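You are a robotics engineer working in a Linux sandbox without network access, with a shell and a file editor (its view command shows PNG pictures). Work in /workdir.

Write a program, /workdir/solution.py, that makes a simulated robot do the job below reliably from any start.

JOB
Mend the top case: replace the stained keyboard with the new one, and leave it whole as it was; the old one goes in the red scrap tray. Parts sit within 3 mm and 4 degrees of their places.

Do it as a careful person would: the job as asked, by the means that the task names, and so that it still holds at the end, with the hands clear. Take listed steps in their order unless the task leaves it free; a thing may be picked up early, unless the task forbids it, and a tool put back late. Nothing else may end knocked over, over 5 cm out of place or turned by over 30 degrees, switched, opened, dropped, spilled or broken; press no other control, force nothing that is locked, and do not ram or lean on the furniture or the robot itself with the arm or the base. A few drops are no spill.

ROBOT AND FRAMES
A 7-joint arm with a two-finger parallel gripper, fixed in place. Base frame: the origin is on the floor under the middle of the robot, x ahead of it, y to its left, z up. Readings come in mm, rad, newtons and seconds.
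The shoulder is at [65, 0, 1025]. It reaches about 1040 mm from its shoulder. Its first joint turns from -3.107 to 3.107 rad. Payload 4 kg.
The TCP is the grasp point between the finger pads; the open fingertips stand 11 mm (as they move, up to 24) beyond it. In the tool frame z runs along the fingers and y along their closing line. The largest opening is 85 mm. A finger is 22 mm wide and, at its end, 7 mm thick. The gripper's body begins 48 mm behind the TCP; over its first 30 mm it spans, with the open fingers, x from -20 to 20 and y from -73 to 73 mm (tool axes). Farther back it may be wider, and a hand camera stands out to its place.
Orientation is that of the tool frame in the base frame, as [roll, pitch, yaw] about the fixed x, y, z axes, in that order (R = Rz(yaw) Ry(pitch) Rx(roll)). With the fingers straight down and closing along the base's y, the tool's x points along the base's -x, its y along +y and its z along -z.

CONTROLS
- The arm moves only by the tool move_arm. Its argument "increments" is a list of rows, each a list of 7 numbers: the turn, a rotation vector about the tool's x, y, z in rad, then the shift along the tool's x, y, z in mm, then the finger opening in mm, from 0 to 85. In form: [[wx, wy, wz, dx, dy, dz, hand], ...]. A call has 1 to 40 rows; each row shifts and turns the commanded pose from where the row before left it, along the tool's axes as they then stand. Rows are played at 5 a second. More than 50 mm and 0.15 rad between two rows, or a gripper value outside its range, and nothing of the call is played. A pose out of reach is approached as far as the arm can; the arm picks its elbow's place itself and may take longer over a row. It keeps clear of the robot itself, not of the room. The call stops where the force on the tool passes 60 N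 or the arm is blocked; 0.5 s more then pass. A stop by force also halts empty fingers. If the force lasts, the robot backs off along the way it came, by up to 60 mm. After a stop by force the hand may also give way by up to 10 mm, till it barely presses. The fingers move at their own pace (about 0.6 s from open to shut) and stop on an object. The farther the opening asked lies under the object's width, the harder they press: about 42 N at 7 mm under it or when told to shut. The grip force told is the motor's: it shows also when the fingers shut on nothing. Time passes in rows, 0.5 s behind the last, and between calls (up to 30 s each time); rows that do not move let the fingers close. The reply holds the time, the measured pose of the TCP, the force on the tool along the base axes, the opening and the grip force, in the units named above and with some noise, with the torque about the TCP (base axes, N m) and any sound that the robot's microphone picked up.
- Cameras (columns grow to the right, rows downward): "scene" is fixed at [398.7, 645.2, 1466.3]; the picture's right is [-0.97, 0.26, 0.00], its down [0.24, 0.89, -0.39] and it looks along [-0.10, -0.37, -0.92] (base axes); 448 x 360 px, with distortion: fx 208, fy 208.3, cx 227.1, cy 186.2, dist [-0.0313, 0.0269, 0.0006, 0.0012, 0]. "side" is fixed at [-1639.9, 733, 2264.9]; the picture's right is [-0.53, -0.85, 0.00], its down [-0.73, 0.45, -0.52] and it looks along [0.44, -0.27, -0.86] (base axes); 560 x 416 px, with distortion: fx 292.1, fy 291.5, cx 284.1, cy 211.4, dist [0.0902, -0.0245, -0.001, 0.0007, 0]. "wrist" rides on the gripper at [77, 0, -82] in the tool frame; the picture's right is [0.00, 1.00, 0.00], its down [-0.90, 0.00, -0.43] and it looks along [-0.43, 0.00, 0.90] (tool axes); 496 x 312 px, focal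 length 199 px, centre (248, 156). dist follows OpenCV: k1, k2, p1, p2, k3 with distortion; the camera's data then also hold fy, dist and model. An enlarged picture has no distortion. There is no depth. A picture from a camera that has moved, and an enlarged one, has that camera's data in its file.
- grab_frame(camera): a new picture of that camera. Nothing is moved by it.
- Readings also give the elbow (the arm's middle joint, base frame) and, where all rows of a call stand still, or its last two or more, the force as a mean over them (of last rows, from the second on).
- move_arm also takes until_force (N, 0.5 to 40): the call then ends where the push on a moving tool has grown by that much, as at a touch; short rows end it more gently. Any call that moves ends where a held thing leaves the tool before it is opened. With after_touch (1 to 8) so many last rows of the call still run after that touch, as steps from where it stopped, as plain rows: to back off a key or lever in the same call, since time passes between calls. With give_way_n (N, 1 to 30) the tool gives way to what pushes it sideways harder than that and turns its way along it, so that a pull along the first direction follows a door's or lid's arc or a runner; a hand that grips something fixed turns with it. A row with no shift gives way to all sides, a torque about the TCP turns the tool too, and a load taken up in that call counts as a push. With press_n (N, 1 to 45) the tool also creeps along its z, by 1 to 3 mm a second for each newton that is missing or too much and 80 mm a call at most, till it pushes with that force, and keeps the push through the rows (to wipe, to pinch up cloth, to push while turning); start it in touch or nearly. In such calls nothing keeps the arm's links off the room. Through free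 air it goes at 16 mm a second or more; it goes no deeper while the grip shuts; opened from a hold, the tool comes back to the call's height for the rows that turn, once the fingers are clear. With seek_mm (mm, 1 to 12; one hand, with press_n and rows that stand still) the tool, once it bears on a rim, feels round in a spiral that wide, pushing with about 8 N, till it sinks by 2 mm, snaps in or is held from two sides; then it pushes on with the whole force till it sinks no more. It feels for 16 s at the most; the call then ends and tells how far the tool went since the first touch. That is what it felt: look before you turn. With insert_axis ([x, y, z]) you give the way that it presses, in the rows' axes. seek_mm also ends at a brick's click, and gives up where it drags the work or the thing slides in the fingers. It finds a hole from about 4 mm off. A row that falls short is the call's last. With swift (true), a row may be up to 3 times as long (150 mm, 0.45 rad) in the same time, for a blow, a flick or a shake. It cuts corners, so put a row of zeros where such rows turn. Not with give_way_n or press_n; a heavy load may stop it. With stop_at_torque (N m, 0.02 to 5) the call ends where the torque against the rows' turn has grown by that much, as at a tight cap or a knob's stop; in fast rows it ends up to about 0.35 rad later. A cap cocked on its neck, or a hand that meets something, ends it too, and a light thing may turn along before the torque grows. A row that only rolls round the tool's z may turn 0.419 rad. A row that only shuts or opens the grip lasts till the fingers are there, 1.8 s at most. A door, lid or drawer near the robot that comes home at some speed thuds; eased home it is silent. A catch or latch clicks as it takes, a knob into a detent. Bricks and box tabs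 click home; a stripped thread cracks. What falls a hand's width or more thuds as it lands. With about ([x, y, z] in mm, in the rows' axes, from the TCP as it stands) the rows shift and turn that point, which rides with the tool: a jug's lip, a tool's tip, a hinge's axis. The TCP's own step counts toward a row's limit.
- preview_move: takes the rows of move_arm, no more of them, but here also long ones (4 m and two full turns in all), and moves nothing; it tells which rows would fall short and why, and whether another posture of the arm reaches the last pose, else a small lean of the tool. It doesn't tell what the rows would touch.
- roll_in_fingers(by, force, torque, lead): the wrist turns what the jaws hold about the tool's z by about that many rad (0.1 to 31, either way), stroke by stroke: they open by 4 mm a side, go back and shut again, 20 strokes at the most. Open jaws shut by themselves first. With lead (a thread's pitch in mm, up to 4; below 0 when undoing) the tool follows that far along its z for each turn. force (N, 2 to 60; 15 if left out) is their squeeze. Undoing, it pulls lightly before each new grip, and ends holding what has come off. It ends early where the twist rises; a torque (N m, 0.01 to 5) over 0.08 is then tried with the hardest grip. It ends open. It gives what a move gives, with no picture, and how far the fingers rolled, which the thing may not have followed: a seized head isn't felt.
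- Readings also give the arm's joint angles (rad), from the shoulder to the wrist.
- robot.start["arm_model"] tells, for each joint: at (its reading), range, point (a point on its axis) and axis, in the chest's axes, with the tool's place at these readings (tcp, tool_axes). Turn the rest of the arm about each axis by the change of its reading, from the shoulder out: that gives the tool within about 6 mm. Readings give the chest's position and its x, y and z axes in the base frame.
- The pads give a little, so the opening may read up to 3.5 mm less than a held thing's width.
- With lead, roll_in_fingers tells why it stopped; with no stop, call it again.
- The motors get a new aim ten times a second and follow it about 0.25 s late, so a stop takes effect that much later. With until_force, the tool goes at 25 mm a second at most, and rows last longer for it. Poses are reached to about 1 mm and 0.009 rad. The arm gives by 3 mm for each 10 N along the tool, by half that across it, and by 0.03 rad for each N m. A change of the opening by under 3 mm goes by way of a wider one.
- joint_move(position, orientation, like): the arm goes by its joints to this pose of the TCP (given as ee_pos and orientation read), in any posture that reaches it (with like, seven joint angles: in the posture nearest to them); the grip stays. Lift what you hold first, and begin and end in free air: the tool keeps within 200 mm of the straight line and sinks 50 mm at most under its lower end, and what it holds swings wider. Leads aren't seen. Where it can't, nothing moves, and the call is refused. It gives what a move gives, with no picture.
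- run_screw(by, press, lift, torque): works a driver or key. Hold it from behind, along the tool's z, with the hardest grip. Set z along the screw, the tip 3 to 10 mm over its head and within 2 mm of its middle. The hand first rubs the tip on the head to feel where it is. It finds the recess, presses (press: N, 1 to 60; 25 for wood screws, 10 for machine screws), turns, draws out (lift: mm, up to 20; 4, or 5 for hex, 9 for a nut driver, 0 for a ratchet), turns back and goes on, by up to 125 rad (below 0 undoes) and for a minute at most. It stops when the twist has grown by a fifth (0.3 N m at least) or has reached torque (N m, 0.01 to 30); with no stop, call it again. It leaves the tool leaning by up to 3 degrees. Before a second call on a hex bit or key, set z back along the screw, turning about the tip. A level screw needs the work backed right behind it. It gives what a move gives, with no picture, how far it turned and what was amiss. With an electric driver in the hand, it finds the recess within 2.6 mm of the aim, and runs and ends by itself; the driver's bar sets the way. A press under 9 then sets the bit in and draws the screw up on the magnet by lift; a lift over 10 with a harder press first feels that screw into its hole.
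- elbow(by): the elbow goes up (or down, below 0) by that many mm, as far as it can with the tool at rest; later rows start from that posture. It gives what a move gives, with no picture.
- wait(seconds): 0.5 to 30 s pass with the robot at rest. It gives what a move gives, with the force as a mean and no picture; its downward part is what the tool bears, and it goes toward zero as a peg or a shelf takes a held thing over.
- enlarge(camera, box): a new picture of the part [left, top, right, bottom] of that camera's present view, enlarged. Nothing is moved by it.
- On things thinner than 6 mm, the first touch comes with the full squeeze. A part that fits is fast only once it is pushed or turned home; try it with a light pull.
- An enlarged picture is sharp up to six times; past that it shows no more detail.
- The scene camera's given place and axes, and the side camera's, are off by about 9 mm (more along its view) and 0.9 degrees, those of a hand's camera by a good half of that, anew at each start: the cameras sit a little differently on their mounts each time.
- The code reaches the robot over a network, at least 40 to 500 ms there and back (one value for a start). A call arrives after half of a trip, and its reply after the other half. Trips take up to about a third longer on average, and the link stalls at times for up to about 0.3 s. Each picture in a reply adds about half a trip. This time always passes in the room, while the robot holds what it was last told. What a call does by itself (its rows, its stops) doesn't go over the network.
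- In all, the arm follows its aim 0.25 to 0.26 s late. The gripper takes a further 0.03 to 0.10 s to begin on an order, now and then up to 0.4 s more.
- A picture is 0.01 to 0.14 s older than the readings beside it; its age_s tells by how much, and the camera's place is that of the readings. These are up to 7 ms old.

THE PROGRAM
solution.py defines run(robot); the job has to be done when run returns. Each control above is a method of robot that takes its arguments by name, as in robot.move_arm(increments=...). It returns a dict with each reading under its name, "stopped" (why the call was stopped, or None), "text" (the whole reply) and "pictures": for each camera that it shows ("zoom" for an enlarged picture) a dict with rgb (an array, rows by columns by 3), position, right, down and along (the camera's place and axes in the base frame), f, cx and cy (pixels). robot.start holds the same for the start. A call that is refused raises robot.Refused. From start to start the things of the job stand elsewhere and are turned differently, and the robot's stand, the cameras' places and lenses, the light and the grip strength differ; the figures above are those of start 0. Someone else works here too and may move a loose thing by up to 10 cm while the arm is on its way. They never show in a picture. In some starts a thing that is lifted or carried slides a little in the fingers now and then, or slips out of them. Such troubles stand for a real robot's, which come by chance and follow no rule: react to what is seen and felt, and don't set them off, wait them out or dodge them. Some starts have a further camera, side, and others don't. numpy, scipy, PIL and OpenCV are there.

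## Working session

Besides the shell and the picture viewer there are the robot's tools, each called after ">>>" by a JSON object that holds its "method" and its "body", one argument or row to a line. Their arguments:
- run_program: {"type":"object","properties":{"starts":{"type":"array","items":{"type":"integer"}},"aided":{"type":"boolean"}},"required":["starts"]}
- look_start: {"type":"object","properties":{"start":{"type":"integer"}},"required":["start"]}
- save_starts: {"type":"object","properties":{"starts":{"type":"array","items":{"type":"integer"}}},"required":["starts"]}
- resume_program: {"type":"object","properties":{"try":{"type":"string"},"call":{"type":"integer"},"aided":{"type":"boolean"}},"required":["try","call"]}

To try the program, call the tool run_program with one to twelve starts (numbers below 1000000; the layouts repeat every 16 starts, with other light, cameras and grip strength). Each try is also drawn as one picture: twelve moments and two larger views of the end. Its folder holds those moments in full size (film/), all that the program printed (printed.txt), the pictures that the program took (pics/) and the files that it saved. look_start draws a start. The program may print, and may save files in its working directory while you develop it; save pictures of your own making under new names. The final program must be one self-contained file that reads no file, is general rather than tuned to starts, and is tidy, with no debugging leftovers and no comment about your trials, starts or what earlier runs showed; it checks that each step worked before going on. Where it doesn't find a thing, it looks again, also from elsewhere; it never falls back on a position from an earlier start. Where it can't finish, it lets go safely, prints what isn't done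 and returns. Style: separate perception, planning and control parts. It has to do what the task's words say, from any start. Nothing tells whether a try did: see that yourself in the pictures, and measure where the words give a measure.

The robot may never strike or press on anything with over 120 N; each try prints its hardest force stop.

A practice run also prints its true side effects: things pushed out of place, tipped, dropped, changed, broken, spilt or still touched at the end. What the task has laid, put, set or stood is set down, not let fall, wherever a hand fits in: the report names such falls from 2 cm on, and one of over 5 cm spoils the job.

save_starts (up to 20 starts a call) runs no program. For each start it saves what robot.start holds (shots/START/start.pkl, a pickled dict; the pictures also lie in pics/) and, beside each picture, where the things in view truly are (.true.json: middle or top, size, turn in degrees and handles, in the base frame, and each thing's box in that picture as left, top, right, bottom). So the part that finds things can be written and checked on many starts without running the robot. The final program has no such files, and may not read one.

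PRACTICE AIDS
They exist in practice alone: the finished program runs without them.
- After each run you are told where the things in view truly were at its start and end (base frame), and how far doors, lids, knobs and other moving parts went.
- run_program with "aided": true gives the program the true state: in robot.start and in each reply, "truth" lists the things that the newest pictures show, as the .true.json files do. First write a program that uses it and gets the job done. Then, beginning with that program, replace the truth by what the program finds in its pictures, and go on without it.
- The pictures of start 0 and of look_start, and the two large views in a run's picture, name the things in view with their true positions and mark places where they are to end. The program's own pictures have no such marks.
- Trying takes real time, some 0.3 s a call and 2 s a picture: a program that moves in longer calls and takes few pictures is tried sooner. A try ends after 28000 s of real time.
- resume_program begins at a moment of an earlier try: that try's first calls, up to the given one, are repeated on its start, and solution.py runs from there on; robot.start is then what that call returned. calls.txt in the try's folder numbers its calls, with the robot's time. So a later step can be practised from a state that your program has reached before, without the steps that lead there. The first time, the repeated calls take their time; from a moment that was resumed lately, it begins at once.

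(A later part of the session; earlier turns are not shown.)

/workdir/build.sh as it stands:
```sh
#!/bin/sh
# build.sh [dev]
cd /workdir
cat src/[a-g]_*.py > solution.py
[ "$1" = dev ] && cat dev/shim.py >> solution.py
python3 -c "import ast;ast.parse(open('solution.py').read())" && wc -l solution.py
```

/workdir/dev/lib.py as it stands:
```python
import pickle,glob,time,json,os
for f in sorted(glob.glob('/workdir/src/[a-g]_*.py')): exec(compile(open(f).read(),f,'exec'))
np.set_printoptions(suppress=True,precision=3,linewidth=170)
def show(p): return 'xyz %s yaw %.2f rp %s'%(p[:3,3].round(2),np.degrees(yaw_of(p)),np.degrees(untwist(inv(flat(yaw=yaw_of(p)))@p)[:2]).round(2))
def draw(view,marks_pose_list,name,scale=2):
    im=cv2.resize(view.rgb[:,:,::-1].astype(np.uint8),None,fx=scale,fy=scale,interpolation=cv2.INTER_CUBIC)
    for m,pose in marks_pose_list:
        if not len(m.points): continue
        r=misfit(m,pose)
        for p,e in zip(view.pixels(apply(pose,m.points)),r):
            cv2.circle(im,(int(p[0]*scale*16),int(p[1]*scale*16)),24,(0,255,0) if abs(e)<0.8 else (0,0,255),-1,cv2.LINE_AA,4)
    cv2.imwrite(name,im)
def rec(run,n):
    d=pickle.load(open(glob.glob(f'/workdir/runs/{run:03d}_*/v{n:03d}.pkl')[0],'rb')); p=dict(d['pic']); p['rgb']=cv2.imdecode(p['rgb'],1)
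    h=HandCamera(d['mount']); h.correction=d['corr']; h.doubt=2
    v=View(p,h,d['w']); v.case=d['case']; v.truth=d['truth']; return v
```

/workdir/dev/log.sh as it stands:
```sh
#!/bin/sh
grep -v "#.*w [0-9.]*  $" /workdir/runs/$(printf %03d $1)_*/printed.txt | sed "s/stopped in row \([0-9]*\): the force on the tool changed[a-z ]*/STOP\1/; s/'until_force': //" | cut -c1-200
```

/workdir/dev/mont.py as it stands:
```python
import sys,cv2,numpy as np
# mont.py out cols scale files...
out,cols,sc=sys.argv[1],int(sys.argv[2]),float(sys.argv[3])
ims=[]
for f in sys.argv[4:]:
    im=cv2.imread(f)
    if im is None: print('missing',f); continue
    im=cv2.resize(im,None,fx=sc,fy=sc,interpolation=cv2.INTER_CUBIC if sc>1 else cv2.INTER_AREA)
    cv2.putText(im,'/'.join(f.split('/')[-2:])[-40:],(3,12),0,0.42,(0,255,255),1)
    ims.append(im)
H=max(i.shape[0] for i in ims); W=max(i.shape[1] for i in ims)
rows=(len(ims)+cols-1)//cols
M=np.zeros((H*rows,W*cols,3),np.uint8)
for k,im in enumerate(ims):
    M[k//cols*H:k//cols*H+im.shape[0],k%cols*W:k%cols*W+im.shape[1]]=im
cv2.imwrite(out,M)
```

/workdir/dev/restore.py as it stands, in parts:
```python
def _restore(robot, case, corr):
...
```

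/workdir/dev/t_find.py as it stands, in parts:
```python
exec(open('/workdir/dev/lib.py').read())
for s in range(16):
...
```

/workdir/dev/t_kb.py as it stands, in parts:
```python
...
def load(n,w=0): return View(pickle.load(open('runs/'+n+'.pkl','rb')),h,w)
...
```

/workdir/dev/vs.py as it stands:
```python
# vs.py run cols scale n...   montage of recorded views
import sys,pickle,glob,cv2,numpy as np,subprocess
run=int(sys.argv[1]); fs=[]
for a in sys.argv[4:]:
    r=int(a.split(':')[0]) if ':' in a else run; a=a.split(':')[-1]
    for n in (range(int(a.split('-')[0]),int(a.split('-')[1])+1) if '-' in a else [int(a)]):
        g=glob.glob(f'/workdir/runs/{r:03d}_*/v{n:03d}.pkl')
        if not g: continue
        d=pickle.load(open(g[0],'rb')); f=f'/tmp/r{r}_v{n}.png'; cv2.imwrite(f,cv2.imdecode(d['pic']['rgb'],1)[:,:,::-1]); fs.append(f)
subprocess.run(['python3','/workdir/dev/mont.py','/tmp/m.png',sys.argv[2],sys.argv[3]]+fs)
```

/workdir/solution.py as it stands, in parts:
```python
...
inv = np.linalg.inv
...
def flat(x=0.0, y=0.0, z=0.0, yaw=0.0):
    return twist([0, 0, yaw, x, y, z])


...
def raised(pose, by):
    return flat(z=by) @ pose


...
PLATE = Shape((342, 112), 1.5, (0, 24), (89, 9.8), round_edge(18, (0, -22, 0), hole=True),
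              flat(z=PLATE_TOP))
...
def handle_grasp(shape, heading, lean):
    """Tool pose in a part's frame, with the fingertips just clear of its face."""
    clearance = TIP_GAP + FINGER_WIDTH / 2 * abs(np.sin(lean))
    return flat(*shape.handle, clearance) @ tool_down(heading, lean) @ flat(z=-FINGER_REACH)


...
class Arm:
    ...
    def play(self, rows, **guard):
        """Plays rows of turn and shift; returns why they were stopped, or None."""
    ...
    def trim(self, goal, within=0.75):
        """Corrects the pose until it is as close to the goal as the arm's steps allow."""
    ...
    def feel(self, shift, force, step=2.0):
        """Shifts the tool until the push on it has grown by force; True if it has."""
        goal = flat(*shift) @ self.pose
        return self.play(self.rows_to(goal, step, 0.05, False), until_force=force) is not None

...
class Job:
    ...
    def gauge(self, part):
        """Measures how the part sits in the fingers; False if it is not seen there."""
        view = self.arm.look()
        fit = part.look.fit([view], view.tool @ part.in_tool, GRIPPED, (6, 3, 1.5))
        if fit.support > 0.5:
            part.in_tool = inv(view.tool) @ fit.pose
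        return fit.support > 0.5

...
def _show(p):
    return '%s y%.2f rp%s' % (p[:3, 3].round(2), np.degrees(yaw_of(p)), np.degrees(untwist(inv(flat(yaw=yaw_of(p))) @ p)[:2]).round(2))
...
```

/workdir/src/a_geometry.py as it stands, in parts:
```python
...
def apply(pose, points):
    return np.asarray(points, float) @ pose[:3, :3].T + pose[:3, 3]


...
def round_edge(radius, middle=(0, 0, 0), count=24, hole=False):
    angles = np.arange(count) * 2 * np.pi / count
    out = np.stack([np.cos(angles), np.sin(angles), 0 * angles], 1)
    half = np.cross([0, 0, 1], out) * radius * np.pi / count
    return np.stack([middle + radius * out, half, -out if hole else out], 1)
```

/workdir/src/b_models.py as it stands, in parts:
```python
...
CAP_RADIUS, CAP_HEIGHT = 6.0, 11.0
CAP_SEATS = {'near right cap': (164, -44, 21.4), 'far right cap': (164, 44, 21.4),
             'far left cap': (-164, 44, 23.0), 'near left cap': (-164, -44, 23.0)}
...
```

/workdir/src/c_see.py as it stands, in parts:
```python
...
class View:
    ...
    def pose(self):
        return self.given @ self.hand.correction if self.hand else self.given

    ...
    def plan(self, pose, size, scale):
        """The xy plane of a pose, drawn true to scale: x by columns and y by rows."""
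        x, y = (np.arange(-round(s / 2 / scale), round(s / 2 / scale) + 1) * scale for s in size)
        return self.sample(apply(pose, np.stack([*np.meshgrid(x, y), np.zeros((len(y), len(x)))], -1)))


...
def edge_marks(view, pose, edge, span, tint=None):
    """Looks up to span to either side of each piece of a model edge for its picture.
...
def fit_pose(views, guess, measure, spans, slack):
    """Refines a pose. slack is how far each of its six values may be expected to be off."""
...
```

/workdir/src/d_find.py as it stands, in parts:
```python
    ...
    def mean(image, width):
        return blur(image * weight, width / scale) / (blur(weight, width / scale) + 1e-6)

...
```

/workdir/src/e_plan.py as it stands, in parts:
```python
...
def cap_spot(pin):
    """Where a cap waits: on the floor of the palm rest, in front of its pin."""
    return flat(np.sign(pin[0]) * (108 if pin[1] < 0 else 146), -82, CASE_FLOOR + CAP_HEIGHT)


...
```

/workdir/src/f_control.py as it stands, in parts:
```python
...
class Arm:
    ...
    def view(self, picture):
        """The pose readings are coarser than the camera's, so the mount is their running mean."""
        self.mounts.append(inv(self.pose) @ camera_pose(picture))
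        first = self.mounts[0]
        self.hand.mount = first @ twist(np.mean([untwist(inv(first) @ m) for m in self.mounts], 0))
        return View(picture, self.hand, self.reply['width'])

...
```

```bash
cd /workdir && cat dev/x3.py; cat runs/013_start2/printed.txt | cut -c1-220 | head -150; ls runs/013_start2 | head -50; ls runs
```

```text
def _run(robot):
    job = _restore(robot, flat(448.18,505.74,749.6,np.radians(-44.99)), [-.0015,.0034,-.00043,-2.61,2.2,4.7]); arm = job.arm
    p = job.plate; p.in_tool = inv(handle_grasp(PLATE,np.pi,0)); job.gauge(p)
    seat = job.case @ PLATE.seat
    for off in [(1.5,0,0),(-1.5,0,0),(0,1.5,0),(0,-1.5,0),(2.5,0,0),(-2.5,0,0),(0,2.5,0),(0,-2.5,0),(0,0,.012),(0,0,-.012),(3.5,0,0),(0,-3.5,0),(0,0,0)]:
        goal = seat @ flat(off[0],off[1],0,off[2])
        arm.trim(raised(goal,13) @ inv(p.in_tool))
        print('TRY', off, 'at', _show(inv(seat) @ arm.pose @ p.in_tool))
        for f in (4,10):
            arm.feel([0,0,seat[2,3]-4-(arm.pose @ p.in_tool)[2,3]], f)
            print('   f', f, _show(inv(seat) @ arm.pose @ p.in_tool), arm.force, arm.reply['wrist_torque'])
            if (inv(seat) @ arm.pose @ p.in_tool)[2,3] < 1.5: break
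        arm.feel([0,0,seat[2,3]+14-(arm.pose @ p.in_tool)[2,3]], 15)
        job.gauge(p)
  v1 gauge plate True sup 1.00 handle [-0.51 -0.79 25.8 ] x [-1000.    -1.    25.] y [  -1. 1000.   -2.] | true-est xy [-0.1  1.5] yaw -0.3 tilt 0 z [771.0, 783.0]
TRY (1.5, 0, 0) at [ 1.1   0.49 13.08] y-0.10 rp[0.09 0.11]
      #5 t363 {'until_force': 4} tip [ 1.02 24.96 10.8 ] F [-0.1, -0.4, 1.5] w 11.9 stopped in row 9: the force on the tool changed by as much a 
   f 4 [ 1.52  0.17 -0.95] y-0.10 rp[0.16 0.28] [-0.1 -0.4  1.5] [-0.02, 0.1, -0.05]
      #6 t366 {'until_force': 15} tip [ 0.88 24.58 26.21] F [1.0, 0.1, -1.0] w 11.9  
  v2 gauge plate True sup 1.00 handle [-0.83 -0.68 26.  ] x [-999.   -3.   32.] y [  -3. 1000.   -1.] | true-est xy [-0.3  1.5] yaw 0.2 tilt 0 z [773.0, 786.0]
TRY (-1.5, 0, 0) at [-1.65 -0.13 12.64] y-0.29 rp[-0.01 -0.04]
      #9 t368 {'until_force': 4} tip [-2.89 25.43 20.41] F [0.5, -0.2, 0.6] w 11.9 stopped in row 5: the force on the tool changed by as much a 
   f 4 [-2.08  0.74  8.59] y-0.18 rp[-0.13  0.25] [ 0.5 -0.2  0.6] [0.16, 0.17, 0.07]
      #10 t370 {'until_force': 10} tip [-2.82 25.47 20.41] F [0.1, 0.8, 0.5] w 11.9 stopped in row 5: the force on the tool changed by as much a 
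   f 10 [-2.    0.79  8.54] y-0.18 rp[-0.01  0.08] [0.1 0.8 0.5] [0.05, -0.04, -0.01]
      #11 t371 {'until_force': 15} tip [-2.91 25.05 25.71] F [-0.5, -0.1, -1.5] w 11.9  
  v3 gauge plate True sup 1.00 handle [-0.7  -0.67 25.71] x [-999.   -2.   41.] y [  -2. 1000.   -3.] | true-est xy [0.1 1.4] yaw 0.1 tilt 0 z [773.0, 785.0]
TRY (0, 1.5, 0) at [-0.    1.5  13.29] y-0.17 rp[-0.08 -0.22]
      #15 t375 {'until_force': 4} tip [-1.09 26.42 20.32] F [-0.1, 1.1, -0.3] w 11.9 stopped in row 5: the force on the tool changed by as much a 
   f 4 [-0.42  1.74  8.75] y-0.22 rp[-0.03  0.18] [-0.1  1.1 -0.3] [-0.02, -0.08, 0.03]
      #16 t376 {'until_force': 10} tip [-1.11 26.72 20.32] F [0.5, 0.0, 0.4] w 11.9 stopped in row 6: the force on the tool changed by as much a 
   f 10 [-0.44  2.04  8.81] y-0.23 rp[-0.14  0.07] [0.5 0.  0.4] [0.0, 0.06, 0.0]
      #17 t378 {'until_force': 15} tip [-0.31 26.49 25.62] F [-0.2, 0.2, -0.8] w 11.9  
  v4 gauge plate True sup 0.97 handle [-0.75 -0.72 25.87] x [-999.   -3.   52.] y [  -3. 1000.   -5.] | true-est xy [0.3 1.3] yaw 0.3 tilt 0 z [773.0, 785.0]
TRY (0, -1.5, 0) at [ 0.46 -1.67 12.41] y0.23 rp[-0.21 -0.27]
      #24 t384 {'until_force': 4} tip [ 0.38 23.59 19.15] F [1.7, 0.5, -1.4] w 11.9 stopped in row 5: the force on the tool changed by as much a 
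   f 4 [ 1.19 -1.14  7.47] y-0.11 rp[-0.09 -0.49] [ 1.7  0.5 -1.4] [-0.01, -0.11, -0.16]
      #25 t386 {'until_force': 10} tip [ 0.14 23.83 10.74] F [1.2, -2.1, 2.8] w 11.9  
   f 10 [ 0.97 -0.9  -0.97] y-0.05 rp[-0.04 -0.09] [ 1.2 -2.1  2.8] [0.11, 0.05, -0.11]
      #26 t388 {'until_force': 15} tip [ 0.05 23.45 22.35] F [2.0, -1.0, -3.0] w 11.9  
  v5 gauge plate True sup 0.92 handle [-0.97 -0.57 26.33] x [-999.   -9.   53.] y [ -10. 1000.  -15.] | true-est xy [-0.1  1.8] yaw 0.3 tilt 2 z [764.0, 786.0]
TRY (2.5, 0, 0) at [ 2.81  0.07 13.19] y0.20 rp[0.17 0.1 ]
      #30 t393 {'until_force': 4} tip [ 1.55 25.17 11.33] F [-1.3, 1.2, 0.3] w 11.9 stopped in row 9: the force on the tool changed by as much a 
   f 4 [ 2.55  0.58 -0.95] y-0.19 rp[0.22 0.45] [-1.3  1.2  0.3] [0.01, 0.01, -0.04]
      #31 t395 {'until_force': 15} tip [ 2.81 24.97 26.34] F [-0.3, -0.6, -0.9] w 11.9  
  v6 gauge plate True sup 1.00 handle [-0.22 -0.58 25.81] x [-999.   -6.   48.] y [  -7. 1000.  -20.] | true-est xy [0.2 1.4] yaw 0.4 tilt 1 z [770.0, 788.0]
TRY (-2.5, 0, 0) at [-2.83  0.84 13.18] y-0.20 rp[0.15 0.35]
      #38 t402 {'until_force': 4} tip [-2.81 25.45 20.22] F [0.4, 0.0, -0.2] w 11.9 stopped in row 5: the force on the tool changed by as much a 
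   f 4 [-2.6   0.84  8.47] y-0.20 rp[0.15 0.46] [ 0.4  0.  -0.2] [0.12, 0.07, 0.01]
      #39 t404 {'until_force': 10} tip [-2.67 25.12 20.22] F [0.4, -0.3, 0.0] w 11.9 stopped in row 6: the force on the tool changed by as much a 
   f 10 [-2.51  0.52  8.37] y-0.31 rp[0.38 0.46] [ 0.4 -0.3  0. ] [0.03, 0.01, -0.01]
      #40 t405 {'until_force': 15} tip [-2.71 24.95 25.63] F [0.2, 0.0, -1.0] w 11.9  
  v7 gauge plate True sup 0.97 handle [-0.64 -0.72 25.55] x [-999.   -2.   51.] y [  -3. 1000.  -19.] | true-est xy [0.1 1.7] yaw -0.0 tilt 0 z [772.0, 786.0]
TRY (0, 2.5, 0) at [-0.44  2.69 12.72] y-0.04 rp[-0.17 -0.32]
      #47 t412 {'until_force': 4} tip [-0.97 27.64 20.43] F [-1.0, -0.3, -0.8] w 11.9 stopped in row 5: the force on the tool changed by as much a 
   f 4 [-0.23  2.89  8.98] y0.04 rp[0.12 0.09] [-1.  -0.3 -0.8] [0.04, 0.0, -0.01]
      #48 t413 {'until_force': 10} tip [-0.76 27.62 20.43] F [-1.4, 0.9, 0.5] w 11.9 stopped in row 6: the force on the tool changed by as much a 
   f 10 [-0.02  2.87  8.93] y0.04 rp[0.23 0.09] [-1.4  0.9  0.5] [-0.01, -0.06, -0.03]
      #49 t414 {'until_force': 15} tip [-0.4  27.17 25.74] F [-0.8, -0.1, -0.8] w 11.9  
  v8 gauge plate True sup 1.00 handle [-0.49 -0.65 25.7 ] x [-998.   -0.   61.] y [  -2. 1000.  -19.] | true-est xy [-0.1  1.7] yaw -0.1 tilt 0 z [772.0, 786.0]
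TRY (0, -2.5, 0) at [ 0.1  -1.89 13.01] y0.11 rp[-0.03 -0.03]
      #52 t417 {'until_force': 4} tip [-1.56 22.9  20.64] F [-0.1, -0.2, 0.8] w 11.9 stopped in row 5: the force on the tool changed by as much a 
   f 4 [-0.9  -1.78  9.12] y0.17 rp[-0.08  0.38] [-0.1 -0.2  0.8] [0.23, 0.15, 0.05]
      #53 t419 {'until_force': 10} tip [-1.41 22.34 20.64] F [0.1, 0.1, -0.9] w 11.9 stopped in row 5: the force on the tool changed by as much a 
   f 10 [-0.76 -2.34  9.12] y0.17 rp[-0.08  0.38] [ 0.1  0.1 -0.9] [0.02, -0.05, -0.06]
      #54 t420 {'until_force': 15} tip [-0.73 22.06 25.45] F [0.1, 0.4, -0.7] w 11.9  
  v9 gauge plate True sup 1.00 handle [-0.57 -0.78 25.74] x [-998.   -2.   69.] y [  -4. 1000.  -20.] | true-est xy [-0.2  1.2] yaw -0.1 tilt 0 z [772.0, 785.0]
TRY (0, 0, 0.012) at [ 0.01  0.2  12.99] y0.56 rp[-0.23 -0.14]
      #57 t422 {'until_force': 4} tip [-1.53 25.68 20.45] F [-0.8, 0.2, 0.3] w 11.9 stopped in row 5: the force on the tool changed by as much a 
   f 4 [-0.59  0.88  8.79] y0.59 rp[0.17 0.44] [-0.8  0.2  0.3] [0.03, -0.02, -0.06]
      #58 t424 {'until_force': 10} tip [-1.17 25.54 20.56] F [-0.1, 0.1, 1.7] w 11.9 stopped in row 6: the force on the tool changed by as much a 
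   f 10 [-0.18  0.74  8.98] y0.69 rp[0.   0.09] [-0.1  0.1  1.7] [0.15, 0.04, 0.04]
      #59 t425 {'until_force': 15} tip [-0.69 25.   24.77] F [0.5, 0.7, -0.7] w 11.9  
  v10 gauge plate True sup 1.00 handle [-0.44 -0.71 25.7 ] x [-997.   -1.   79.] y [  -3. 1000.  -19.] | true-est xy [-0.5  1.2] yaw 0.3 tilt 1 z [771.0, 785.0]
TRY (0, 0, -0.012) at [-0.24 -0.57 12.94] y-0.70 rp[-0.01 -0.04]
      #65 t431 {'until_force': 4} tip [ 0.34 24.75 18.69] F [0.9, -1.6, -1.6] w 11.9 stopped in row 5: the force on the tool changed by as much a 
   f 4 [0.72 0.   7.16] y-0.47 rp[-0.01 -0.38] [ 0.9 -1.6 -1.6] [-0.04, -0.1, 0.13]
      #66 t433 {'until_force': 10} tip [ 0.12 24.56 11.07] F [0.8, -2.3, 3.1] w 11.9  
   f 10 [ 0.5  -0.17 -0.57] y-0.46 rp[0.21 0.14] [ 0.8 -2.3  3.1] [0.14, 0.04, 0.18]
      #67 t435 {'until_force': 15} tip [-1.51 23.61 23.18] F [-0.7, 0.6, -1.8] w 11.9  
  v11 gauge plate True sup 1.00 handle [-0.43 -0.66 25.57] x [-996.    5.   84.] y [   4. 1000.  -15.] | true-est xy [0.4 1.2] yaw 0.3 tilt 1 z [769.0, 784.0]
TRY (3.5, 0, 0) at [ 3.86  0.28 13.77] y0.16 rp[-0.25  0.23]
      #71 t439 {'until_force': 4} tip [ 2.81 26.22 20.87] F [-0.4, -0.8, 0.5] w 11.9 stopped in row 5: the force on the tool changed by as much a 
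   f 4 [3.43 1.54 9.51] y0.17 rp[-0.14  0.4 ] [-0.4 -0.8  0.5] [0.13, 0.06, 0.12]
      #72 t440 {'until_force': 10} tip [ 2.95 26.15 20.88] F [0.3, 0.3, -0.7] w 11.9 stopped in row 6: the force on the tool changed by as much a 
   f 10 [3.58 1.47 9.52] y0.17 rp[-0.14  0.23] [ 0.3  0.3 -0.7] [0.04, -0.07, 0.0]
      #73 t441 {'until_force': 15} tip [ 3.17 25.51 24.58] F [0.6, 0.5, -1.0] w 11.9  
  v12 gauge plate True sup 1.00 handle [-0.14 -0.56 25.65] x [-996.    3.   88.] y [   2. 1000.  -16.] | true-est xy [-0.3  1.1] yaw -0.1 tilt 0 z [772.0, 784.0]
TRY (0, -3.5, 0) at [ 0.2  -3.82 14.01] y0.04 rp[-0.28 -0.14]
      #76 t444 {'until_force': 4} tip [-0.41 21.77 20.99] F [0.0, -0.6, -0.3] w 11.9 stopped in row 5: the force on the tool changed by as much a 
   f 4 [-0.07 -2.83  9.59] y0.16 rp[-0.28  0.26] [ 0.  -0.6 -0.3] [0.2, 0.11, -0.05]
      #77 t446 {'until_force': 10} tip [-0.34 21.13 20.99] F [0.7, 0.8, -0.2] w 11.9 stopped in row 6: the force on the tool changed by as much a 
   f 10 [-0.05 -3.47  9.59] y0.04 rp[-0.28  0.26] [ 0.7  0.8 -0.2] [0.13, 0.09, -0.05]
      #78 t447 {'until_force': 15} tip [-0.3  20.78 25.2 ] F [0.3, -0.3, -2.1] w 11.9  
  v13 gauge plate True sup 0.89 handle [-0.67 -0.63 25.69] x [-994.   -9.  105.] y [ -10. 1000.  -17.] | true-est xy [-0.6  1.2] yaw 0.5 tilt 0 z [771.0, 785.0]
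TRY (0, 0, 0) at [-0.26 -0.15 13.38] y-0.00 rp[-0.07 -0.18]
      #81 t450 {'until_force': 4} tip [-1.77 25.5  20.92] F [-0.7, -1.1, 0.5] w 11.9 stopped in row 5: the force on the tool changed by as much a 
   f 4 [-0.89  0.85  9.45] y0.11 rp[-0.08  0.39] [-0.7 -1.1  0.5] [0.24, 0.13, 0.07]
      #82 t451 {'until_force': 10} tip [-1.28 24.81 20.83] F [0.5, -0.4, 0.1] w 11.9 stopped in row 6: the force on the tool changed by as much a 
   f 10 [-0.46  0.15  9.34] y-0.05 rp[-0.02  0.22] [ 0.5 -0.4  0.1] [0.19, 0.15, 0.05]
      #83 t453 {'until_force': 15} tip [-1.04 24.72 24.94] F [0.0, 0.3, -1.5] w 11.9  
  v14 gauge plate True sup 0.97 handle [-0.45 -0.65 26.11] x [-994.   -1.  113.] y [  -3. 1000.  -15.] | true-est xy [-0.1  1.1] yaw 0.6 tilt 0 z [771.0, 785.0]
END clock 452.6 calls 84 views 14 cpu 2
calls.txt
film
film.png
pics
printed.txt
solution.py
v001.pkl
v002.pkl
v003.pkl
v004.pkl
v005.pkl
v006.pkl
v007.pkl
v008.pkl
v009.pkl
v010.pkl
v011.pkl
v012.pkl
v013.pkl
v014.pkl
002_start1
003_start1
004_start1
005_start1
006_start1
007_start2
008_start2
009_start2
010_start2
011_start2
012_start2
013_start2
```

View /workdir/start0/pics/000_scene.png

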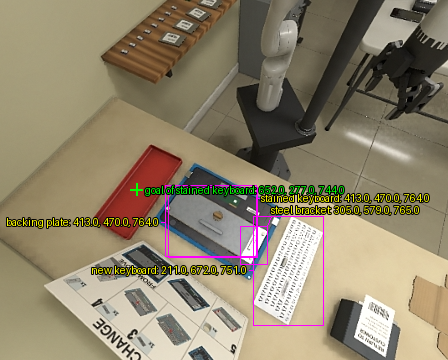

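```bash
cd /workdir && cat > dev/x4.py <<'EOF'

def _run(robot):
    job = _restore(robot, flat(448.18,505.74,749.6,np.radians(-44.99)), [-.0015,.0034,-.00043,-2.61,2.2,4.7]); arm = job.arm
    p = job.plate; fixed = p.in_tool = inv(handle_grasp(PLATE,np.pi,0)); job.gauge(p); p.in_tool = fixed
    seat = job.case @ PLATE.seat
    for off in [(0,0,0),(-1.5,0,0),(0,2,0),(0,-2,0),(3,0,0),(-2,2,0),(0,0,.012),(0,0,-.012),(1.5,1.5,.009),(0,0,0)]:
        goal = seat @ flat(off[0],off[1],0,off[2])
        arm.trim(raised(goal,13) @ inv(p.in_tool))
        print('TRY', off, 'at', _show(inv(seat) @ arm.pose @ p.in_tool))
        arm.feel([0,0,seat[2,3]-4-(arm.pose @ p.in_tool)[2,3]], 4)
        print('   f', _show(inv(seat) @ arm.pose @ p.in_tool), arm.force, arm.reply['wrist_torque'])
        if (inv(seat) @ arm.pose @ p.in_tool)[2,3] > 1.5:
            arm.play([np.zeros(6)]*2, press_n=8, seek_mm=4)
            print('   seek', _show(inv(seat) @ arm.pose @ p.in_tool), arm.force, arm.reply['wrist_torque'])
            print('   TEXT', [l for l in arm.reply['text'].splitlines() if not l.startswith(('ee_','orient','wrist_','joint','elbow','chest','finger','width','truth'))][:6])
        arm.feel([0,0,seat[2,3]+14-(arm.pose @ p.in_tool)[2,3]], 15)
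        job.gauge(p); p.in_tool = fixed
EOF
./build.sh dev && cat dev/restore.py dev/x4.py >> solution.py
```

```text
1235 solution.py
```

>>> {"method": "resume_program", "body": {
  "try": "012_start2",
  "call": 242,
  "aided": true
}}

```text
start 2: the program ran to its end; ended at 476 s after 65 calls; force stops 0; side effects: swap plate is still touched; picture: runs/014_start2/film.png
truly, at the start (base frame, mm): new keyboard middle [192.0, 685.0, 751.0], turned -113.0 degrees; backing plate middle [449.0, 506.0, 764.0], turned -45.0 degrees; steel bracket middle [341.0, 614.0, 765.0], turned -45.0 degrees; retaining cap middle [534.0, 359.0, 766.0], turned -45.0 degrees; retaining cap middle [596.0, 421.0, 766.0], turned -45.0 degrees; stained keyboard middle [449.0, 506.0, 764.0], turned -45.0 degrees; red scrap tray top [624.0, 252.0, 744.0], turned -55.0 degrees
truly, at the end (base frame, mm): new keyboard middle [448.0, 506.0, 764.0], turned -45.0 degrees; backing plate middle [448.0, 506.0, 779.0], turned -45.0 degrees; steel bracket middle [434.0, 347.0, 759.0], turned 45.0 degrees; stained keyboard middle [624.0, 252.0, 755.0], turned -146.0 degrees; red scrap tray top [624.0, 252.0, 744.0], turned -55.0 degrees; leaflet middle [662.0, 699.0, 873.0], turned -49.0 degrees; red scrap tray middle [624.0, 252.0, 752.0], turned -55.0 degrees
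 at [-0.16  0.48 13.54] y-0.59 rp[-0.09  0.06]
      #50 t431 {'until_force': 4} tip [ 0.59 24.34 19.1 ] F [0.9, -0.5, -1.2] w 11.9 stopped in row 6: the force on the tool changed by as much a 
   f [0.46 0.34 7.74] y-0.31 rp[-0.09 -0.11] [ 0.9 -0.5 -1.2] [0.06, 0.0, -0.02]
      #51 t449 {'press_n': 8, 'seek_mm': 4} tip [ 1.17 23.57 10.3 ] F [-0.26, 0.11, 6.5] w 11.9  
   seek [ 1.24 -0.4  -1.42] y0.21 rp[0.78 0.52] [-0.26  0.11  6.5 ] [0.0, 0.0, 0.02]
   TEXT ['clock: 448.8', 'mean force: [-0.26, 0.11, 6.5]', 'the tool went since the first touch: [-0.3, -1.5, -0.1]']
      #52 t451 {'until_force': 15} tip [ 1.17 23.58 10.8 ] F [0.2, 2.0, -1.8] w 11.9 stopped in row 6: the force on the tool changed by as much a 
  v9 gauge plate True sup 0.79 handle [ 1.39  0.09 22.94] x [-1000.    11.   -18.] y [  11. 1000.    4.] | true-est xy [ 1.  -0.4] yaw -0.7 tilt 0 z [758.0, 770.0]
TRY (1.5, 1.5, 0.009) at [ 1.79  1.39 12.79] y0.61 rp[ 0.03 -0.  ]
      #55 t454 {'until_force': 4} tip [ 0.83 25.48 15.7 ] F [-0.2, 0.9, -0.1] w 11.9 stopped in row 7: the force on the tool changed by as much a 
   f [1.   1.48 4.26] y0.38 rp[ 0.09 -0.52] [-0.2  0.9 -0.1] [-0.01, -0.07, -0.06]
      #56 t465 {'press_n': 8, 'seek_mm': 4} tip [ 0.24 25.   10.5 ] F [-1.53, 0.84, 6.46] w 11.9 stopped in row 2: it sank and bears again, or is held from t 
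   seek [ 0.39  0.98 -0.6 ] y0.38 rp[-0.72  0.23] [-1.53  0.84  6.46] [0.0, -0.01, -0.1]
   TEXT ['clock: 464.8', 'mean force: [-1.53, 0.84, 6.46]', 'the tool went since the first touch: [-0.6, -0.2, -4.9]', 'stopped in row 2: it sank and bears again, or is held from two sides; the commanded pose is now the measured one']
      #57 t467 {'until_force': 15} tip [ 0.07 25.89 24.4 ] F [-0.2, -0.6, -1.1] w 11.9  
  v10 gauge plate True sup 0.97 handle [-0.62 -0.54 25.25] x [-1000.    -6.     9.] y [  -6. 1000.   -3.] | true-est xy [-0.7  0.9] yaw -0.3 tilt 0 z [772.0, 785.0]
TRY (0, 0, 0) at [-0.04 -0.43 12.56] y0.09 rp[0.09 0.11]
      #63 t474 {'until_force': 4} tip [ 0.14 23.73 10.4 ] F [-0.1, -0.1, 0.3] w 11.9 stopped in row 9: the force on the tool changed by as much a 
   f [ 0.18 -0.27 -0.99] y0.09 rp[-0.03  0.11] [-0.1 -0.1  0.3] [0.01, -0.02, 0.01]
      #64 t476 {'until_force': 15} tip [ 0.21 23.85 24.6 ] F [0.4, 0.1, -2.0] w 11.9  
  v11 gauge plate True sup 1.00 handle [-0.68 -0.62 25.15] x [-1000.    -3.     9.] y [  -3. 1000.   -2.] | true-est xy [-0.3  1.4] yaw 0.0 tilt 0 z [773.0, 784.0]
END clock 475.9 calls 65 views 11 cpu 2
```

```bash
cd /workdir && cut -c1-230 runs/014_start2/printed.txt | head -62
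```

```text
  v1 gauge plate True sup 1.00 handle [-0.5  -0.8  25.82] x [-1000.    -1.    25.] y [  -2. 1000.   -2.] | true-est xy [-0.   1.5] yaw -0.2 tilt 0 z [771.0, 783.0]
TRY (0, 0, 0) at [-0.37  0.08 13.39] y-0.19 rp[-0.21  0.11]
      #5 t363 {'until_force': 4} tip [ 0.4  24.44 10.8 ] F [0.1, -0.3, 0.5] w 11.9 stopped in row 9: the force on the tool changed by as much a 
   f [ 0.33  0.43 -0.51] y-0.19 rp[-0.21 -0.34] [ 0.1 -0.3  0.5] [0.01, 0.03, 0.0]
      #6 t365 {'until_force': 15} tip [-0.   23.59 24.9 ] F [1.0, 0.1, -1.0] w 11.9  
  v2 gauge plate True sup 1.00 handle [-0.85 -0.62 26.03] x [-1000.    -2.    18.] y [  -2. 1000.   -2.] | true-est xy [0.1 1.5] yaw 0.3 tilt 0 z [771.0, 786.0]
TRY (-1.5, 0, 0) at [-1.66 -0.3  12.84] y-0.19 rp[ 0.38 -0.  ]
      #13 t372 {'until_force': 4} tip [-1.46 24.04 20.3 ] F [-0.4, 1.0, -0.3] w 11.9 stopped in row 6: the force on the tool changed by as much a 
   f [-1.49  0.04  8.89] y-0.08 rp[ 0.02 -0.11] [-0.4  1.  -0.3] [-0.04, -0.14, -0.02]
      #14 t377 {'press_n': 8, 'seek_mm': 4} tip [ 0.42 23.85 10.8 ] F [0.03, -0.36, 5.25] w 11.9 stopped in row 2: it sank and bears again, or is held from t 
   seek [ 0.39 -0.15 -0.56] y-0.02 rp[-0.09  0.8 ] [ 0.03 -0.36  5.25] [-0.01, -0.1, -0.01]
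   TEXT ['clock: 377.2', 'mean force: [0.03, -0.36, 5.25]', 'the tool went since the first touch: [1.2, -1.8, -9.7]', 'stopped in row 2: it sank and bears again, or is held from two sides; the commanded pose is now the measured on
      #15 t379 {'until_force': 15} tip [ 1.03 24.7  25.  ] F [1.0, 0.0, -1.9] w 11.9  
  v3 gauge plate True sup 1.00 handle [-0.8  -0.63 25.62] x [-1000.    -2.    -3.] y [  -2. 1000.   -2.] | true-est xy [-0.5  1.4] yaw 0.1 tilt 0 z [772.0, 785.0]
TRY (0, 2, 0) at [ 0.04  1.9  12.64] y-0.02 rp[-0.09 -0.17]
      #20 t385 {'until_force': 4} tip [ 0.19 25.12 12.4 ] F [-0.7, -0.5, -0.2] w 11.9 stopped in row 9: the force on the tool changed by as much a 
   f [0.18 1.12 1.04] y-0.02 rp[-0.09  0.  ] [-0.7 -0.5 -0.2] [0.04, 0.07, -0.03]
      #21 t387 {'until_force': 15} tip [ 0.52 26.13 26.  ] F [-0.8, 0.0, 0.3] w 11.9  
  v4 gauge plate True sup 0.95 handle [-0.82 -0.54 25.63] x [-1000.     2.    -1.] y [   2. 1000.   -3.] | true-est xy [-0.3  1.1] yaw -0.1 tilt 1 z [771.0, 787.0]
TRY (0, -2, 0) at [ 0.16 -2.04 13.71] y-0.02 rp[-0.03 -0.11]
      #24 t390 {'until_force': 4} tip [ 0.02 22.88 18.8 ] F [1.7, -0.2, 0.0] w 11.9 stopped in row 6: the force on the tool changed by as much a 
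   f [ 0.1  -1.12  7.41] y0.21 rp[-0.03  0.4 ] [ 1.7 -0.2  0. ] [0.09, 0.02, 0.07]
      #25 t394 {'press_n': 8, 'seek_mm': 4} tip [-0.14 23.73 10.6 ] F [1.03, -0.87, 5.3] w 11.9 stopped in row 2: it sank and bears again, or is held from t 
   seek [-0.14 -0.28 -0.64] y-0.02 rp[-0.38 -0.23] [ 1.03 -0.87  5.3 ] [-0.04, 0.01, 0.01]
   TEXT ['clock: 394.4', 'mean force: [1.03, -0.87, 5.3]', 'the tool went since the first touch: [0.8, 0.9, -8.8]', 'stopped in row 2: it sank and bears again, or is held from two sides; the commanded pose is now the measured one'
      #26 t397 {'until_force': 15} tip [-0.26 24.58 25.  ] F [0.2, -0.4, -0.7] w 11.9  
  v5 gauge plate True sup 1.00 handle [-1.03 -0.6  25.69] x [-1000.    -3.    16.] y [  -3. 1000.   -3.] | true-est xy [-0.7  0.8] yaw 0.2 tilt 0 z [773.0, 785.0]
TRY (3, 0, 0) at [ 2.49  0.35 12.36] y-0.02 rp[ 0.09 -0.11]
      #32 t402 {'until_force': 4} tip [ 2.71 23.52 19.8 ] F [-0.5, 0.3, 0.2] w 11.9 stopped in row 6: the force on the tool changed by as much a 
   f [ 2.7  -0.48  8.41] y-0.02 rp[-0.02 -0.11] [-0.5  0.3  0.2] [0.02, 0.0, -0.04]
      #33 t405 {'press_n': 8, 'seek_mm': 4} tip [ 1.4  23.93 10.4 ] F [-1.0, -0.18, 3.95] w 11.9 stopped in row 2: it sank and bears again, or is held from t 
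   seek [ 1.34 -0.06 -1.25] y-0.19 rp[ 0.61 -0.69] [-1.   -0.18  3.95] [0.02, -0.01, 0.08]
   TEXT ['clock: 405.4', 'mean force: [-1.0, -0.18, 3.95]', 'the tool went since the first touch: [-1.1, 1.1, -9.5]', 'stopped in row 2: it sank and bears again, or is held from two sides; the commanded pose is now the measured on
      #34 t408 {'until_force': 15} tip [ 1.11 23.79 25.9 ] F [-0.1, 0.5, -0.8] w 11.9  
  v6 gauge plate True sup 1.00 handle [-0.73 -0.59 25.16] x [-1000.     4.    22.] y [   4. 1000.    3.] | true-est xy [0.1 1.1] yaw 0.1 tilt 0 z [774.0, 785.0]
TRY (-2, 2, 0) at [-2.13  2.2  12.69] y0.21 rp[-0.21  0.  ]
      #38 t411 {'until_force': 4} tip [-1.74 26.46 20.  ] F [0.2, -0.9, -1.5] w 11.9 stopped in row 5: the force on the tool changed by as much a 
   f [-1.65  2.46  8.64] y0.21 rp[-0.09 -0.29] [ 0.2 -0.9 -1.5] [-0.12, -0.2, 0.05]
      #39 t416 {'press_n': 8, 'seek_mm': 4} tip [ 1.43 24.93 10.4 ] F [-0.57, -0.24, 5.13] w 11.9 stopped in row 2: it sank and bears again, or is held from t 
   seek [ 1.51  0.92 -0.84] y0.21 rp[-0.38  0.57] [-0.57 -0.24  5.13] [-0.01, 0.01, 0.03]
   TEXT ['clock: 416.4', 'mean force: [-0.57, -0.24, 5.13]', 'the tool went since the first touch: [1.2, -3.6, -9.5]', 'stopped in row 2: it sank and bears again, or is held from two sides; the commanded pose is now the measured o
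      #40 t418 {'until_force': 15} tip [ 1.43 25.26 25.1 ] F [0.2, 0.0, -1.1] w 11.9  
  v7 gauge plate True sup 1.00 handle [-0.77 -0.52 25.3 ] x [-1000.    -3.    -1.] y [  -3. 1000.   -4.] | true-est xy [-0.3  1.3] yaw -0.1 tilt 0 z [773.0, 785.0]
TRY (0, 0, 0.012) at [-0.48  0.15 13.31] y0.67 rp[-0.03  0.23]
      #44 t422 {'until_force': 4} tip [-0.38 24.11 19.4 ] F [0.7, 0.3, 0.5] w 11.9 stopped in row 6: the force on the tool changed by as much a 
   f [-0.12  0.11  7.99] y0.67 rp[0.02 0.52] [0.7 0.3 0.5] [0.15, 0.17, -0.03]
      #45 t425 {'press_n': 8, 'seek_mm': 4} tip [-0.11 24.51 10.5 ] F [0.03, -1.28, 3.39] w 11.9 stopped in row 2: it sank and bears again, or is held from t 
   seek [-0.1   0.51 -0.88] y-0.02 rp[-0.03 -0.8 ] [ 0.03 -1.28  3.39] [0.0, 0.06, 0.0]
   TEXT ['clock: 425.1', 'mean force: [0.03, -1.28, 3.39]', 'the tool went since the first touch: [0.3, 0.5, -8.8]', 'stopped in row 2: it sank and bears again, or is held from two sides; the commanded pose is now the measured one
      #46 t427 {'until_force': 15} tip [-0.32 25.01 25.4 ] F [0.1, 0.6, -1.3] w 11.9  
  v8 gauge plate True sup 1.00 handle [-0.81 -0.65 25.37] x [-1000.    -1.    25.] y [  -1. 1000.   -2.] | true-est xy [-0.7  1.3] yaw 0.2 tilt 0 z [773.0, 785.0]
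TRY (0, 0, -0.012) at [-0.16  0.48 13.54] y-0.59 rp[-0.09  0.06]
      #50 t431 {'until_force': 4} tip [ 0.59 24.34 19.1 ] F [0.9, -0.5, -1.2] w 11.9 stopped in row 6: the force on the tool changed by as much a 
   f [0.46 0.34 7.74] y-0.31 rp[-0.09 -0.11] [ 0.9 -0.5 -1.2] [0.06, 0.0, -0.02]
      #51 t449 {'press_n': 8, 'seek_mm': 4} tip [ 1.17 23.57 10.3 ] F [-0.26, 0.11, 6.5] w 11.9  
   seek [ 1.24 -0.4  -1.42] y0.21 rp[0.78 0.52] [-0.26  0.11  6.5 ] [0.0, 0.0, 0.02]
   TEXT ['clock: 448.8', 'mean force: [-0.26, 0.11, 6.5]', 'the tool went since the first touch: [-0.3, -1.5, -0.1]']
      #52 t451 {'until_force': 15} tip [ 1.17 23.58 10.8 ] F [0.2, 2.0, -1.8] w 11.9 stopped in row 6: the force on the tool changed by as much a 
  v9 gauge plate True sup 0.79 handle [ 1.39  0.09 22.94] x [-1000.    11.   -18.] y [  11. 1000.    4.] | true-est xy [ 1.  -0.4] yaw -0.7 tilt 0 z [758.0, 770.0]
TRY (1.5, 1.5, 0.009) at [ 1.79  1.39 12.79] y0.61 rp[ 0.03 -0.  ]
      #55 t454 {'until_force': 4} tip [ 0.83 25.48 15.7 ] F [-0.2, 0.9, -0.1] w 11.9 stopped in row 7: the force on the tool changed by as much a 
   f [1.   1.48 4.26] y0.38 rp[ 0.09 -0.52] [-0.2  0.9 -0.1] [-0.01, -0.07, -0.06]
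```

```bash
cd /workdir && dev/log.sh 12 | grep -n -i "cap\|gripped" | head -40; python3 - <<'EOF'
import pickle,glob
for f in sorted(glob.glob('runs/012_start2/v*.pkl')):
    d=pickle.load(open(f,'rb')); print(f[-8:-4], int(d['pic']['f']), d['w'], end=' | ')
EOF
```

```text
7:near right cap [ 0.27 -0.54 -0.01] 0.45
8:   gripped [-0.05 -0.05 15.5 ] [-0.4  1.  -0.7]
11:near right cap rests at [ 0.6  -0.17  0.1 ] False
12:far right cap [ 0.29 -0.41  0.02] 0.8
13:   gripped [-0.27 -0.07 15.6 ] [ 0.1 -1.3 -0.7]
16:far right cap rests at [-0.62  0.35  0.2 ] False
17:far left cap [ 0.06 -0.75 -0.03] 0.7
18:   gripped [ 0.14 -0.32 14.7 ] [-0.5  0.1 -0. ]
21:far left cap rests at [-0.18 -0.4  -0.2 ] False
22:near left cap [-0.27 -1.79  0.  ] 0.25
23:   gripped [ 0.37 -0.8  15.3 ] [-0.1  0.6 -0.5]
26:near left cap rests at [ 0.17  0.07 -0.3 ] False
101:near left cap [-0.46  1.5   0.01] 0.75
102:   gripped [-0.06  0.46 15.  ] [ 0.  -0.2 -0.1]
103:near left cap rests at [0.28 0.4  0.9 ] False
104:far left cap [-0.91 -0.28  0.  ] 0.7
105:   gripped [ 0.06  0.62 14.9 ] [ 0. -0. -0.]
106:far left cap rests at [0.37 0.18 1.  ] False
107:far right cap [-0.98  0.15  0.  ] 0.7
108:   gripped [-0.37 -0.27 14.7 ] [-0.1 -0.2 -0.1]
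109:far right cap rests at [0.41 0.18 0.8 ] False
110:near right cap [ 0.19 -0.21  0.  ] 0.75
111:   gripped [ 0.26 -0.63 15.1 ] [ 0.  -0.4 -0.1]
112:near right cap rests at [0.55 0.42 0.9 ] False
v001 198 0.0 | v002 198 0.0 | v003 1186 0.0 | v004 1191 0.0 | v005 198 0.0 | v006 1186 0.0 | v007 1186 0.0 | v008 198 0.0 | v009 1186 0.0 | v010 198 0.0 | v011 1186 0.0 | v012 1186 0.0 | v013 1186 0.0 | v014 1186 0.0 | v015 198 0.0 | v016 1191 0.0 | v017 198 0.0 | v018 1191 0.0 | v019 1186 0.0 | v020 1186 27.7 | v021 1191 12.3 | v022 1186 27.5 | v023 1191 12.5 | v024 1186 27.6 | v025 1191 12.2 | v026 1186 27.3 | v027 1191 12.4 | v028 198 11.8 | v029 198 11.8 | v030 198 11.8 | v031 198 0.0 | v032 198 0.0 | v033 198 11.8 | v034 198 11.8 | v035 198 11.8 | v036 198 0.0 | v037 198 0.0 | v038 198 0.0 | v039 198 12.2 | v040 198 12.2 | v041 198 12.2 | v042 198 12.2 | v043 198 12.2 | v044 198 0.1 | v045 198 0.1 | v046 198 0.1 | v047 198 28.0 | v048 198 12.2 | v049 198 12.2 | v050 198 12.2 | v051 198 12.2 | v052 198 12.2 | v053 198 0.0 | v054 198 0.0 | v055 198 27.9 | v056 198 11.9 | v057 198 11.9 | v058 198 11.9 | v059 198 0.2 | v060 198 0.2 | v061 198 27.9 | v062 198 12.0 | v063 198 12.0 | v064 198 12.0 | v065 198 0.0 | v066 1186 28.2 | v067 1191 12.4 | v068 1186 27.6 | v069 1191 12.8 | v070 1186 27.5 | v071 1191 12.5 | v072 1186 27.7 | v073 1191 12.3 | v074 198 0.0 | 
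```

```bash
cd /workdir && python3 dev/vs.py 12 4 0.8 20-27 66-73
```

```text
(no output)
```

View /tmp/m.png

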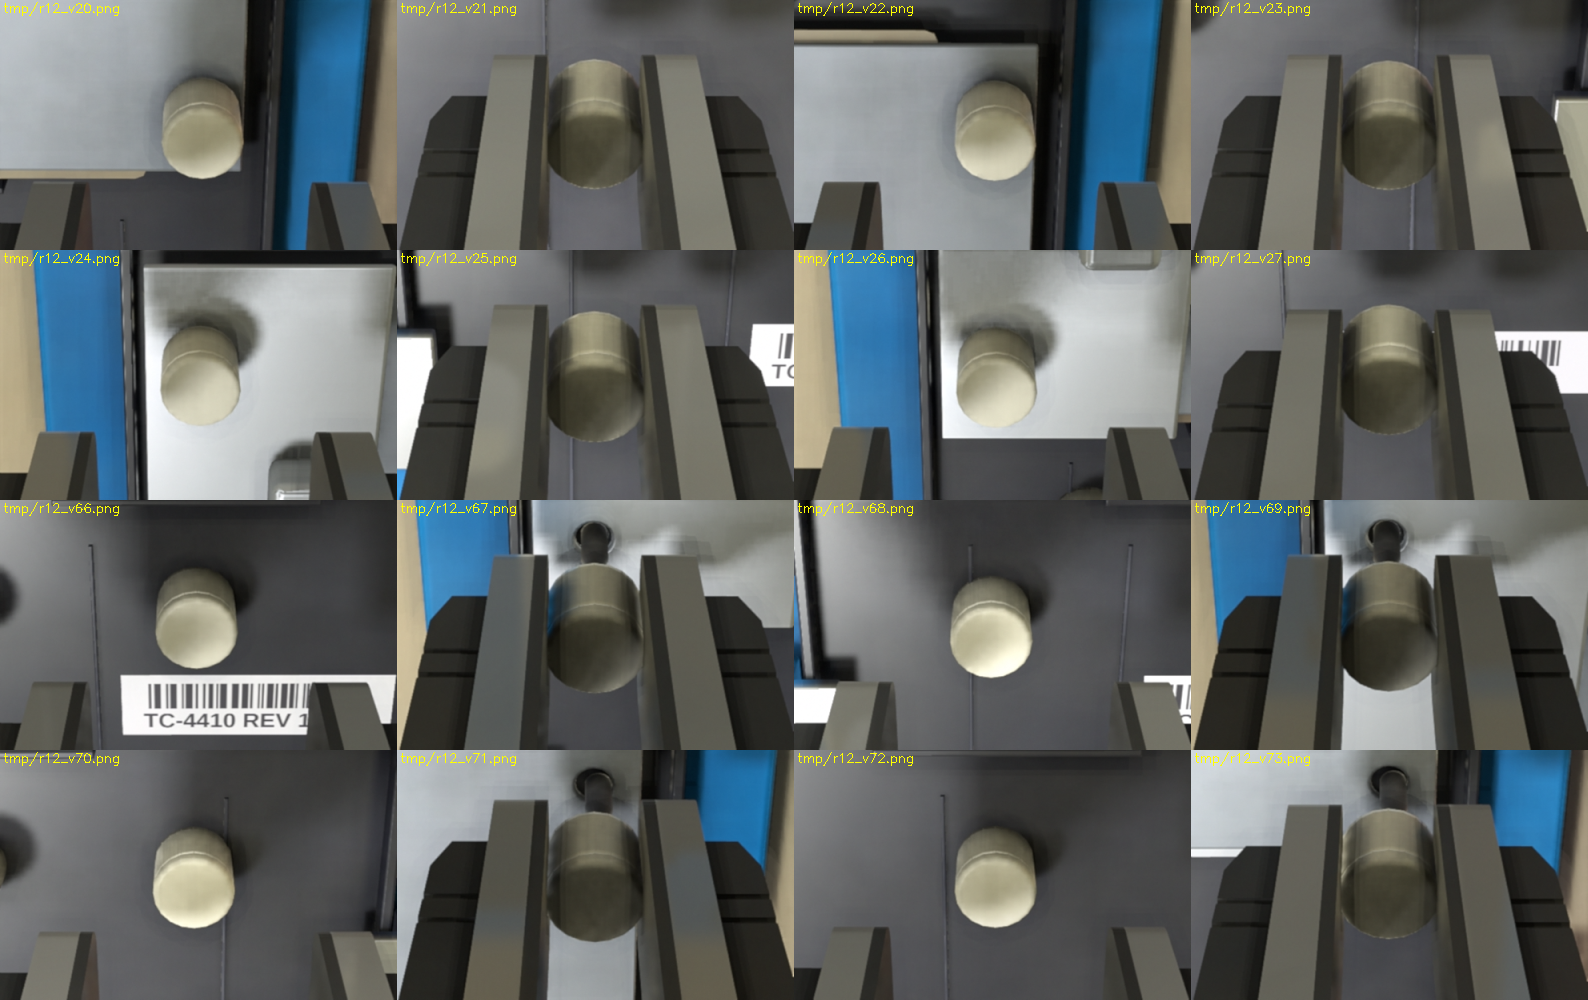

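```bash
cd /workdir && cat > /tmp/t.py <<'EOF'
exec(open('/workdir/dev/lib.py').read())
def cm(tint):
    def f(view, pose, span):
        eye = apply(inv(pose), view.pose[:3, 3])
        top = round_edge(CAP_RADIUS, (0, 0, -0.5), 20)
        foot = round_edge(CAP_RADIUS, (0, 0, -CAP_HEIGHT), 20)
        facing = top[:, 2] @ eye > CAP_RADIUS
        return edge_marks(view, pose, np.where(facing[:, None, None], foot, top), span, tint)
    return f
pins=list(CAP_SEATS.values())
items=[(20+2*i, flat(*pins[i])) for i in range(4)]+[(66+2*i, cap_spot(pins[3-i])) for i in range(4)]
for n,p in items:
    v=rec(12,n); cap=v.case@p; out=[]
    for tint in (None,(1,1,0),(1,1,-1),(1,0.5,-1.5)):
        fit=fit_pose([v],cap,cm(tint),(3,1.5,0.8),np.array([1e-3,1e-3,1e-3,5,5,.2]))
        out.append('%s %.2f'%((inv(cap)@fit.pose)[:2,3].round(2),fit.support))
        if tint==(1,1,-1): draw(v,[(cm(tint)(v,fit.pose,.8),fit.pose)],f'/tmp/c{n}.png',1)
    print(n,*out,sep=' | ')
    c,_=v.plan(cap,(6,6),1); print('    top',c.mean((0,1)))
EOF
python3 /tmp/t.py; python3 dev/mont.py /tmp/m.png 4 0.8 /tmp/c2[0246].png /tmp/c6[68].png /tmp/c7[02].png
```

```text
20 | [ 0.27 -0.54] 0.45 | [ 0.23 -0.22] 0.90 | [ 0.22 -0.22] 0.85 | [ 0.19 -0.2 ] 0.85
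    top [155.655 150.694 122.626]
22 | [ 0.29 -0.41] 0.80 | [ 0.23 -0.33] 0.95 | [ 0.22 -0.33] 0.95 | [ 0.14 -0.44] 0.70
    top [176.267 171.785 145.966]
24 | [ 0.06 -0.75] 0.70 | [ 0.34 -0.39] 0.65 | [ 0.35 -0.45] 0.80 | [ 0.23 -0.61] 0.70
    top [193.913 190.402 167.606]
26 | [-0.27 -1.79] 0.25 | [ 0.24 -0.53] 0.60 | [ 0.28 -0.42] 0.70 | [ 0.21 -0.51] 0.65
    top [196.05  192.295 168.323]
66 | [-0.46  1.5 ] 0.75 | [-0.37  1.56] 0.95 | [-0.37  1.56] 0.95 | [-0.38  1.44] 0.55
    top [187.857 183.803 158.635]
68 | [-0.91 -0.28] 0.70 | [-0.83 -0.2 ] 0.95 | [-0.83 -0.19] 0.95 | [-0.9  -0.26] 0.65
    top [219.483 215.233 186.408]
70 | [-0.98  0.15] 0.70 | [-0.9   0.27] 0.95 | [-0.88  0.3 ] 0.90 | [-0.96  0.18] 0.65
    top [205.391 199.261 165.629]
72 | [ 0.19 -0.21] 0.75 | [ 0.28 -0.15] 0.90 | [ 0.28 -0.14] 0.90 | [ 0.23 -0.22] 0.70
    top [179.064 173.886 144.892]
```

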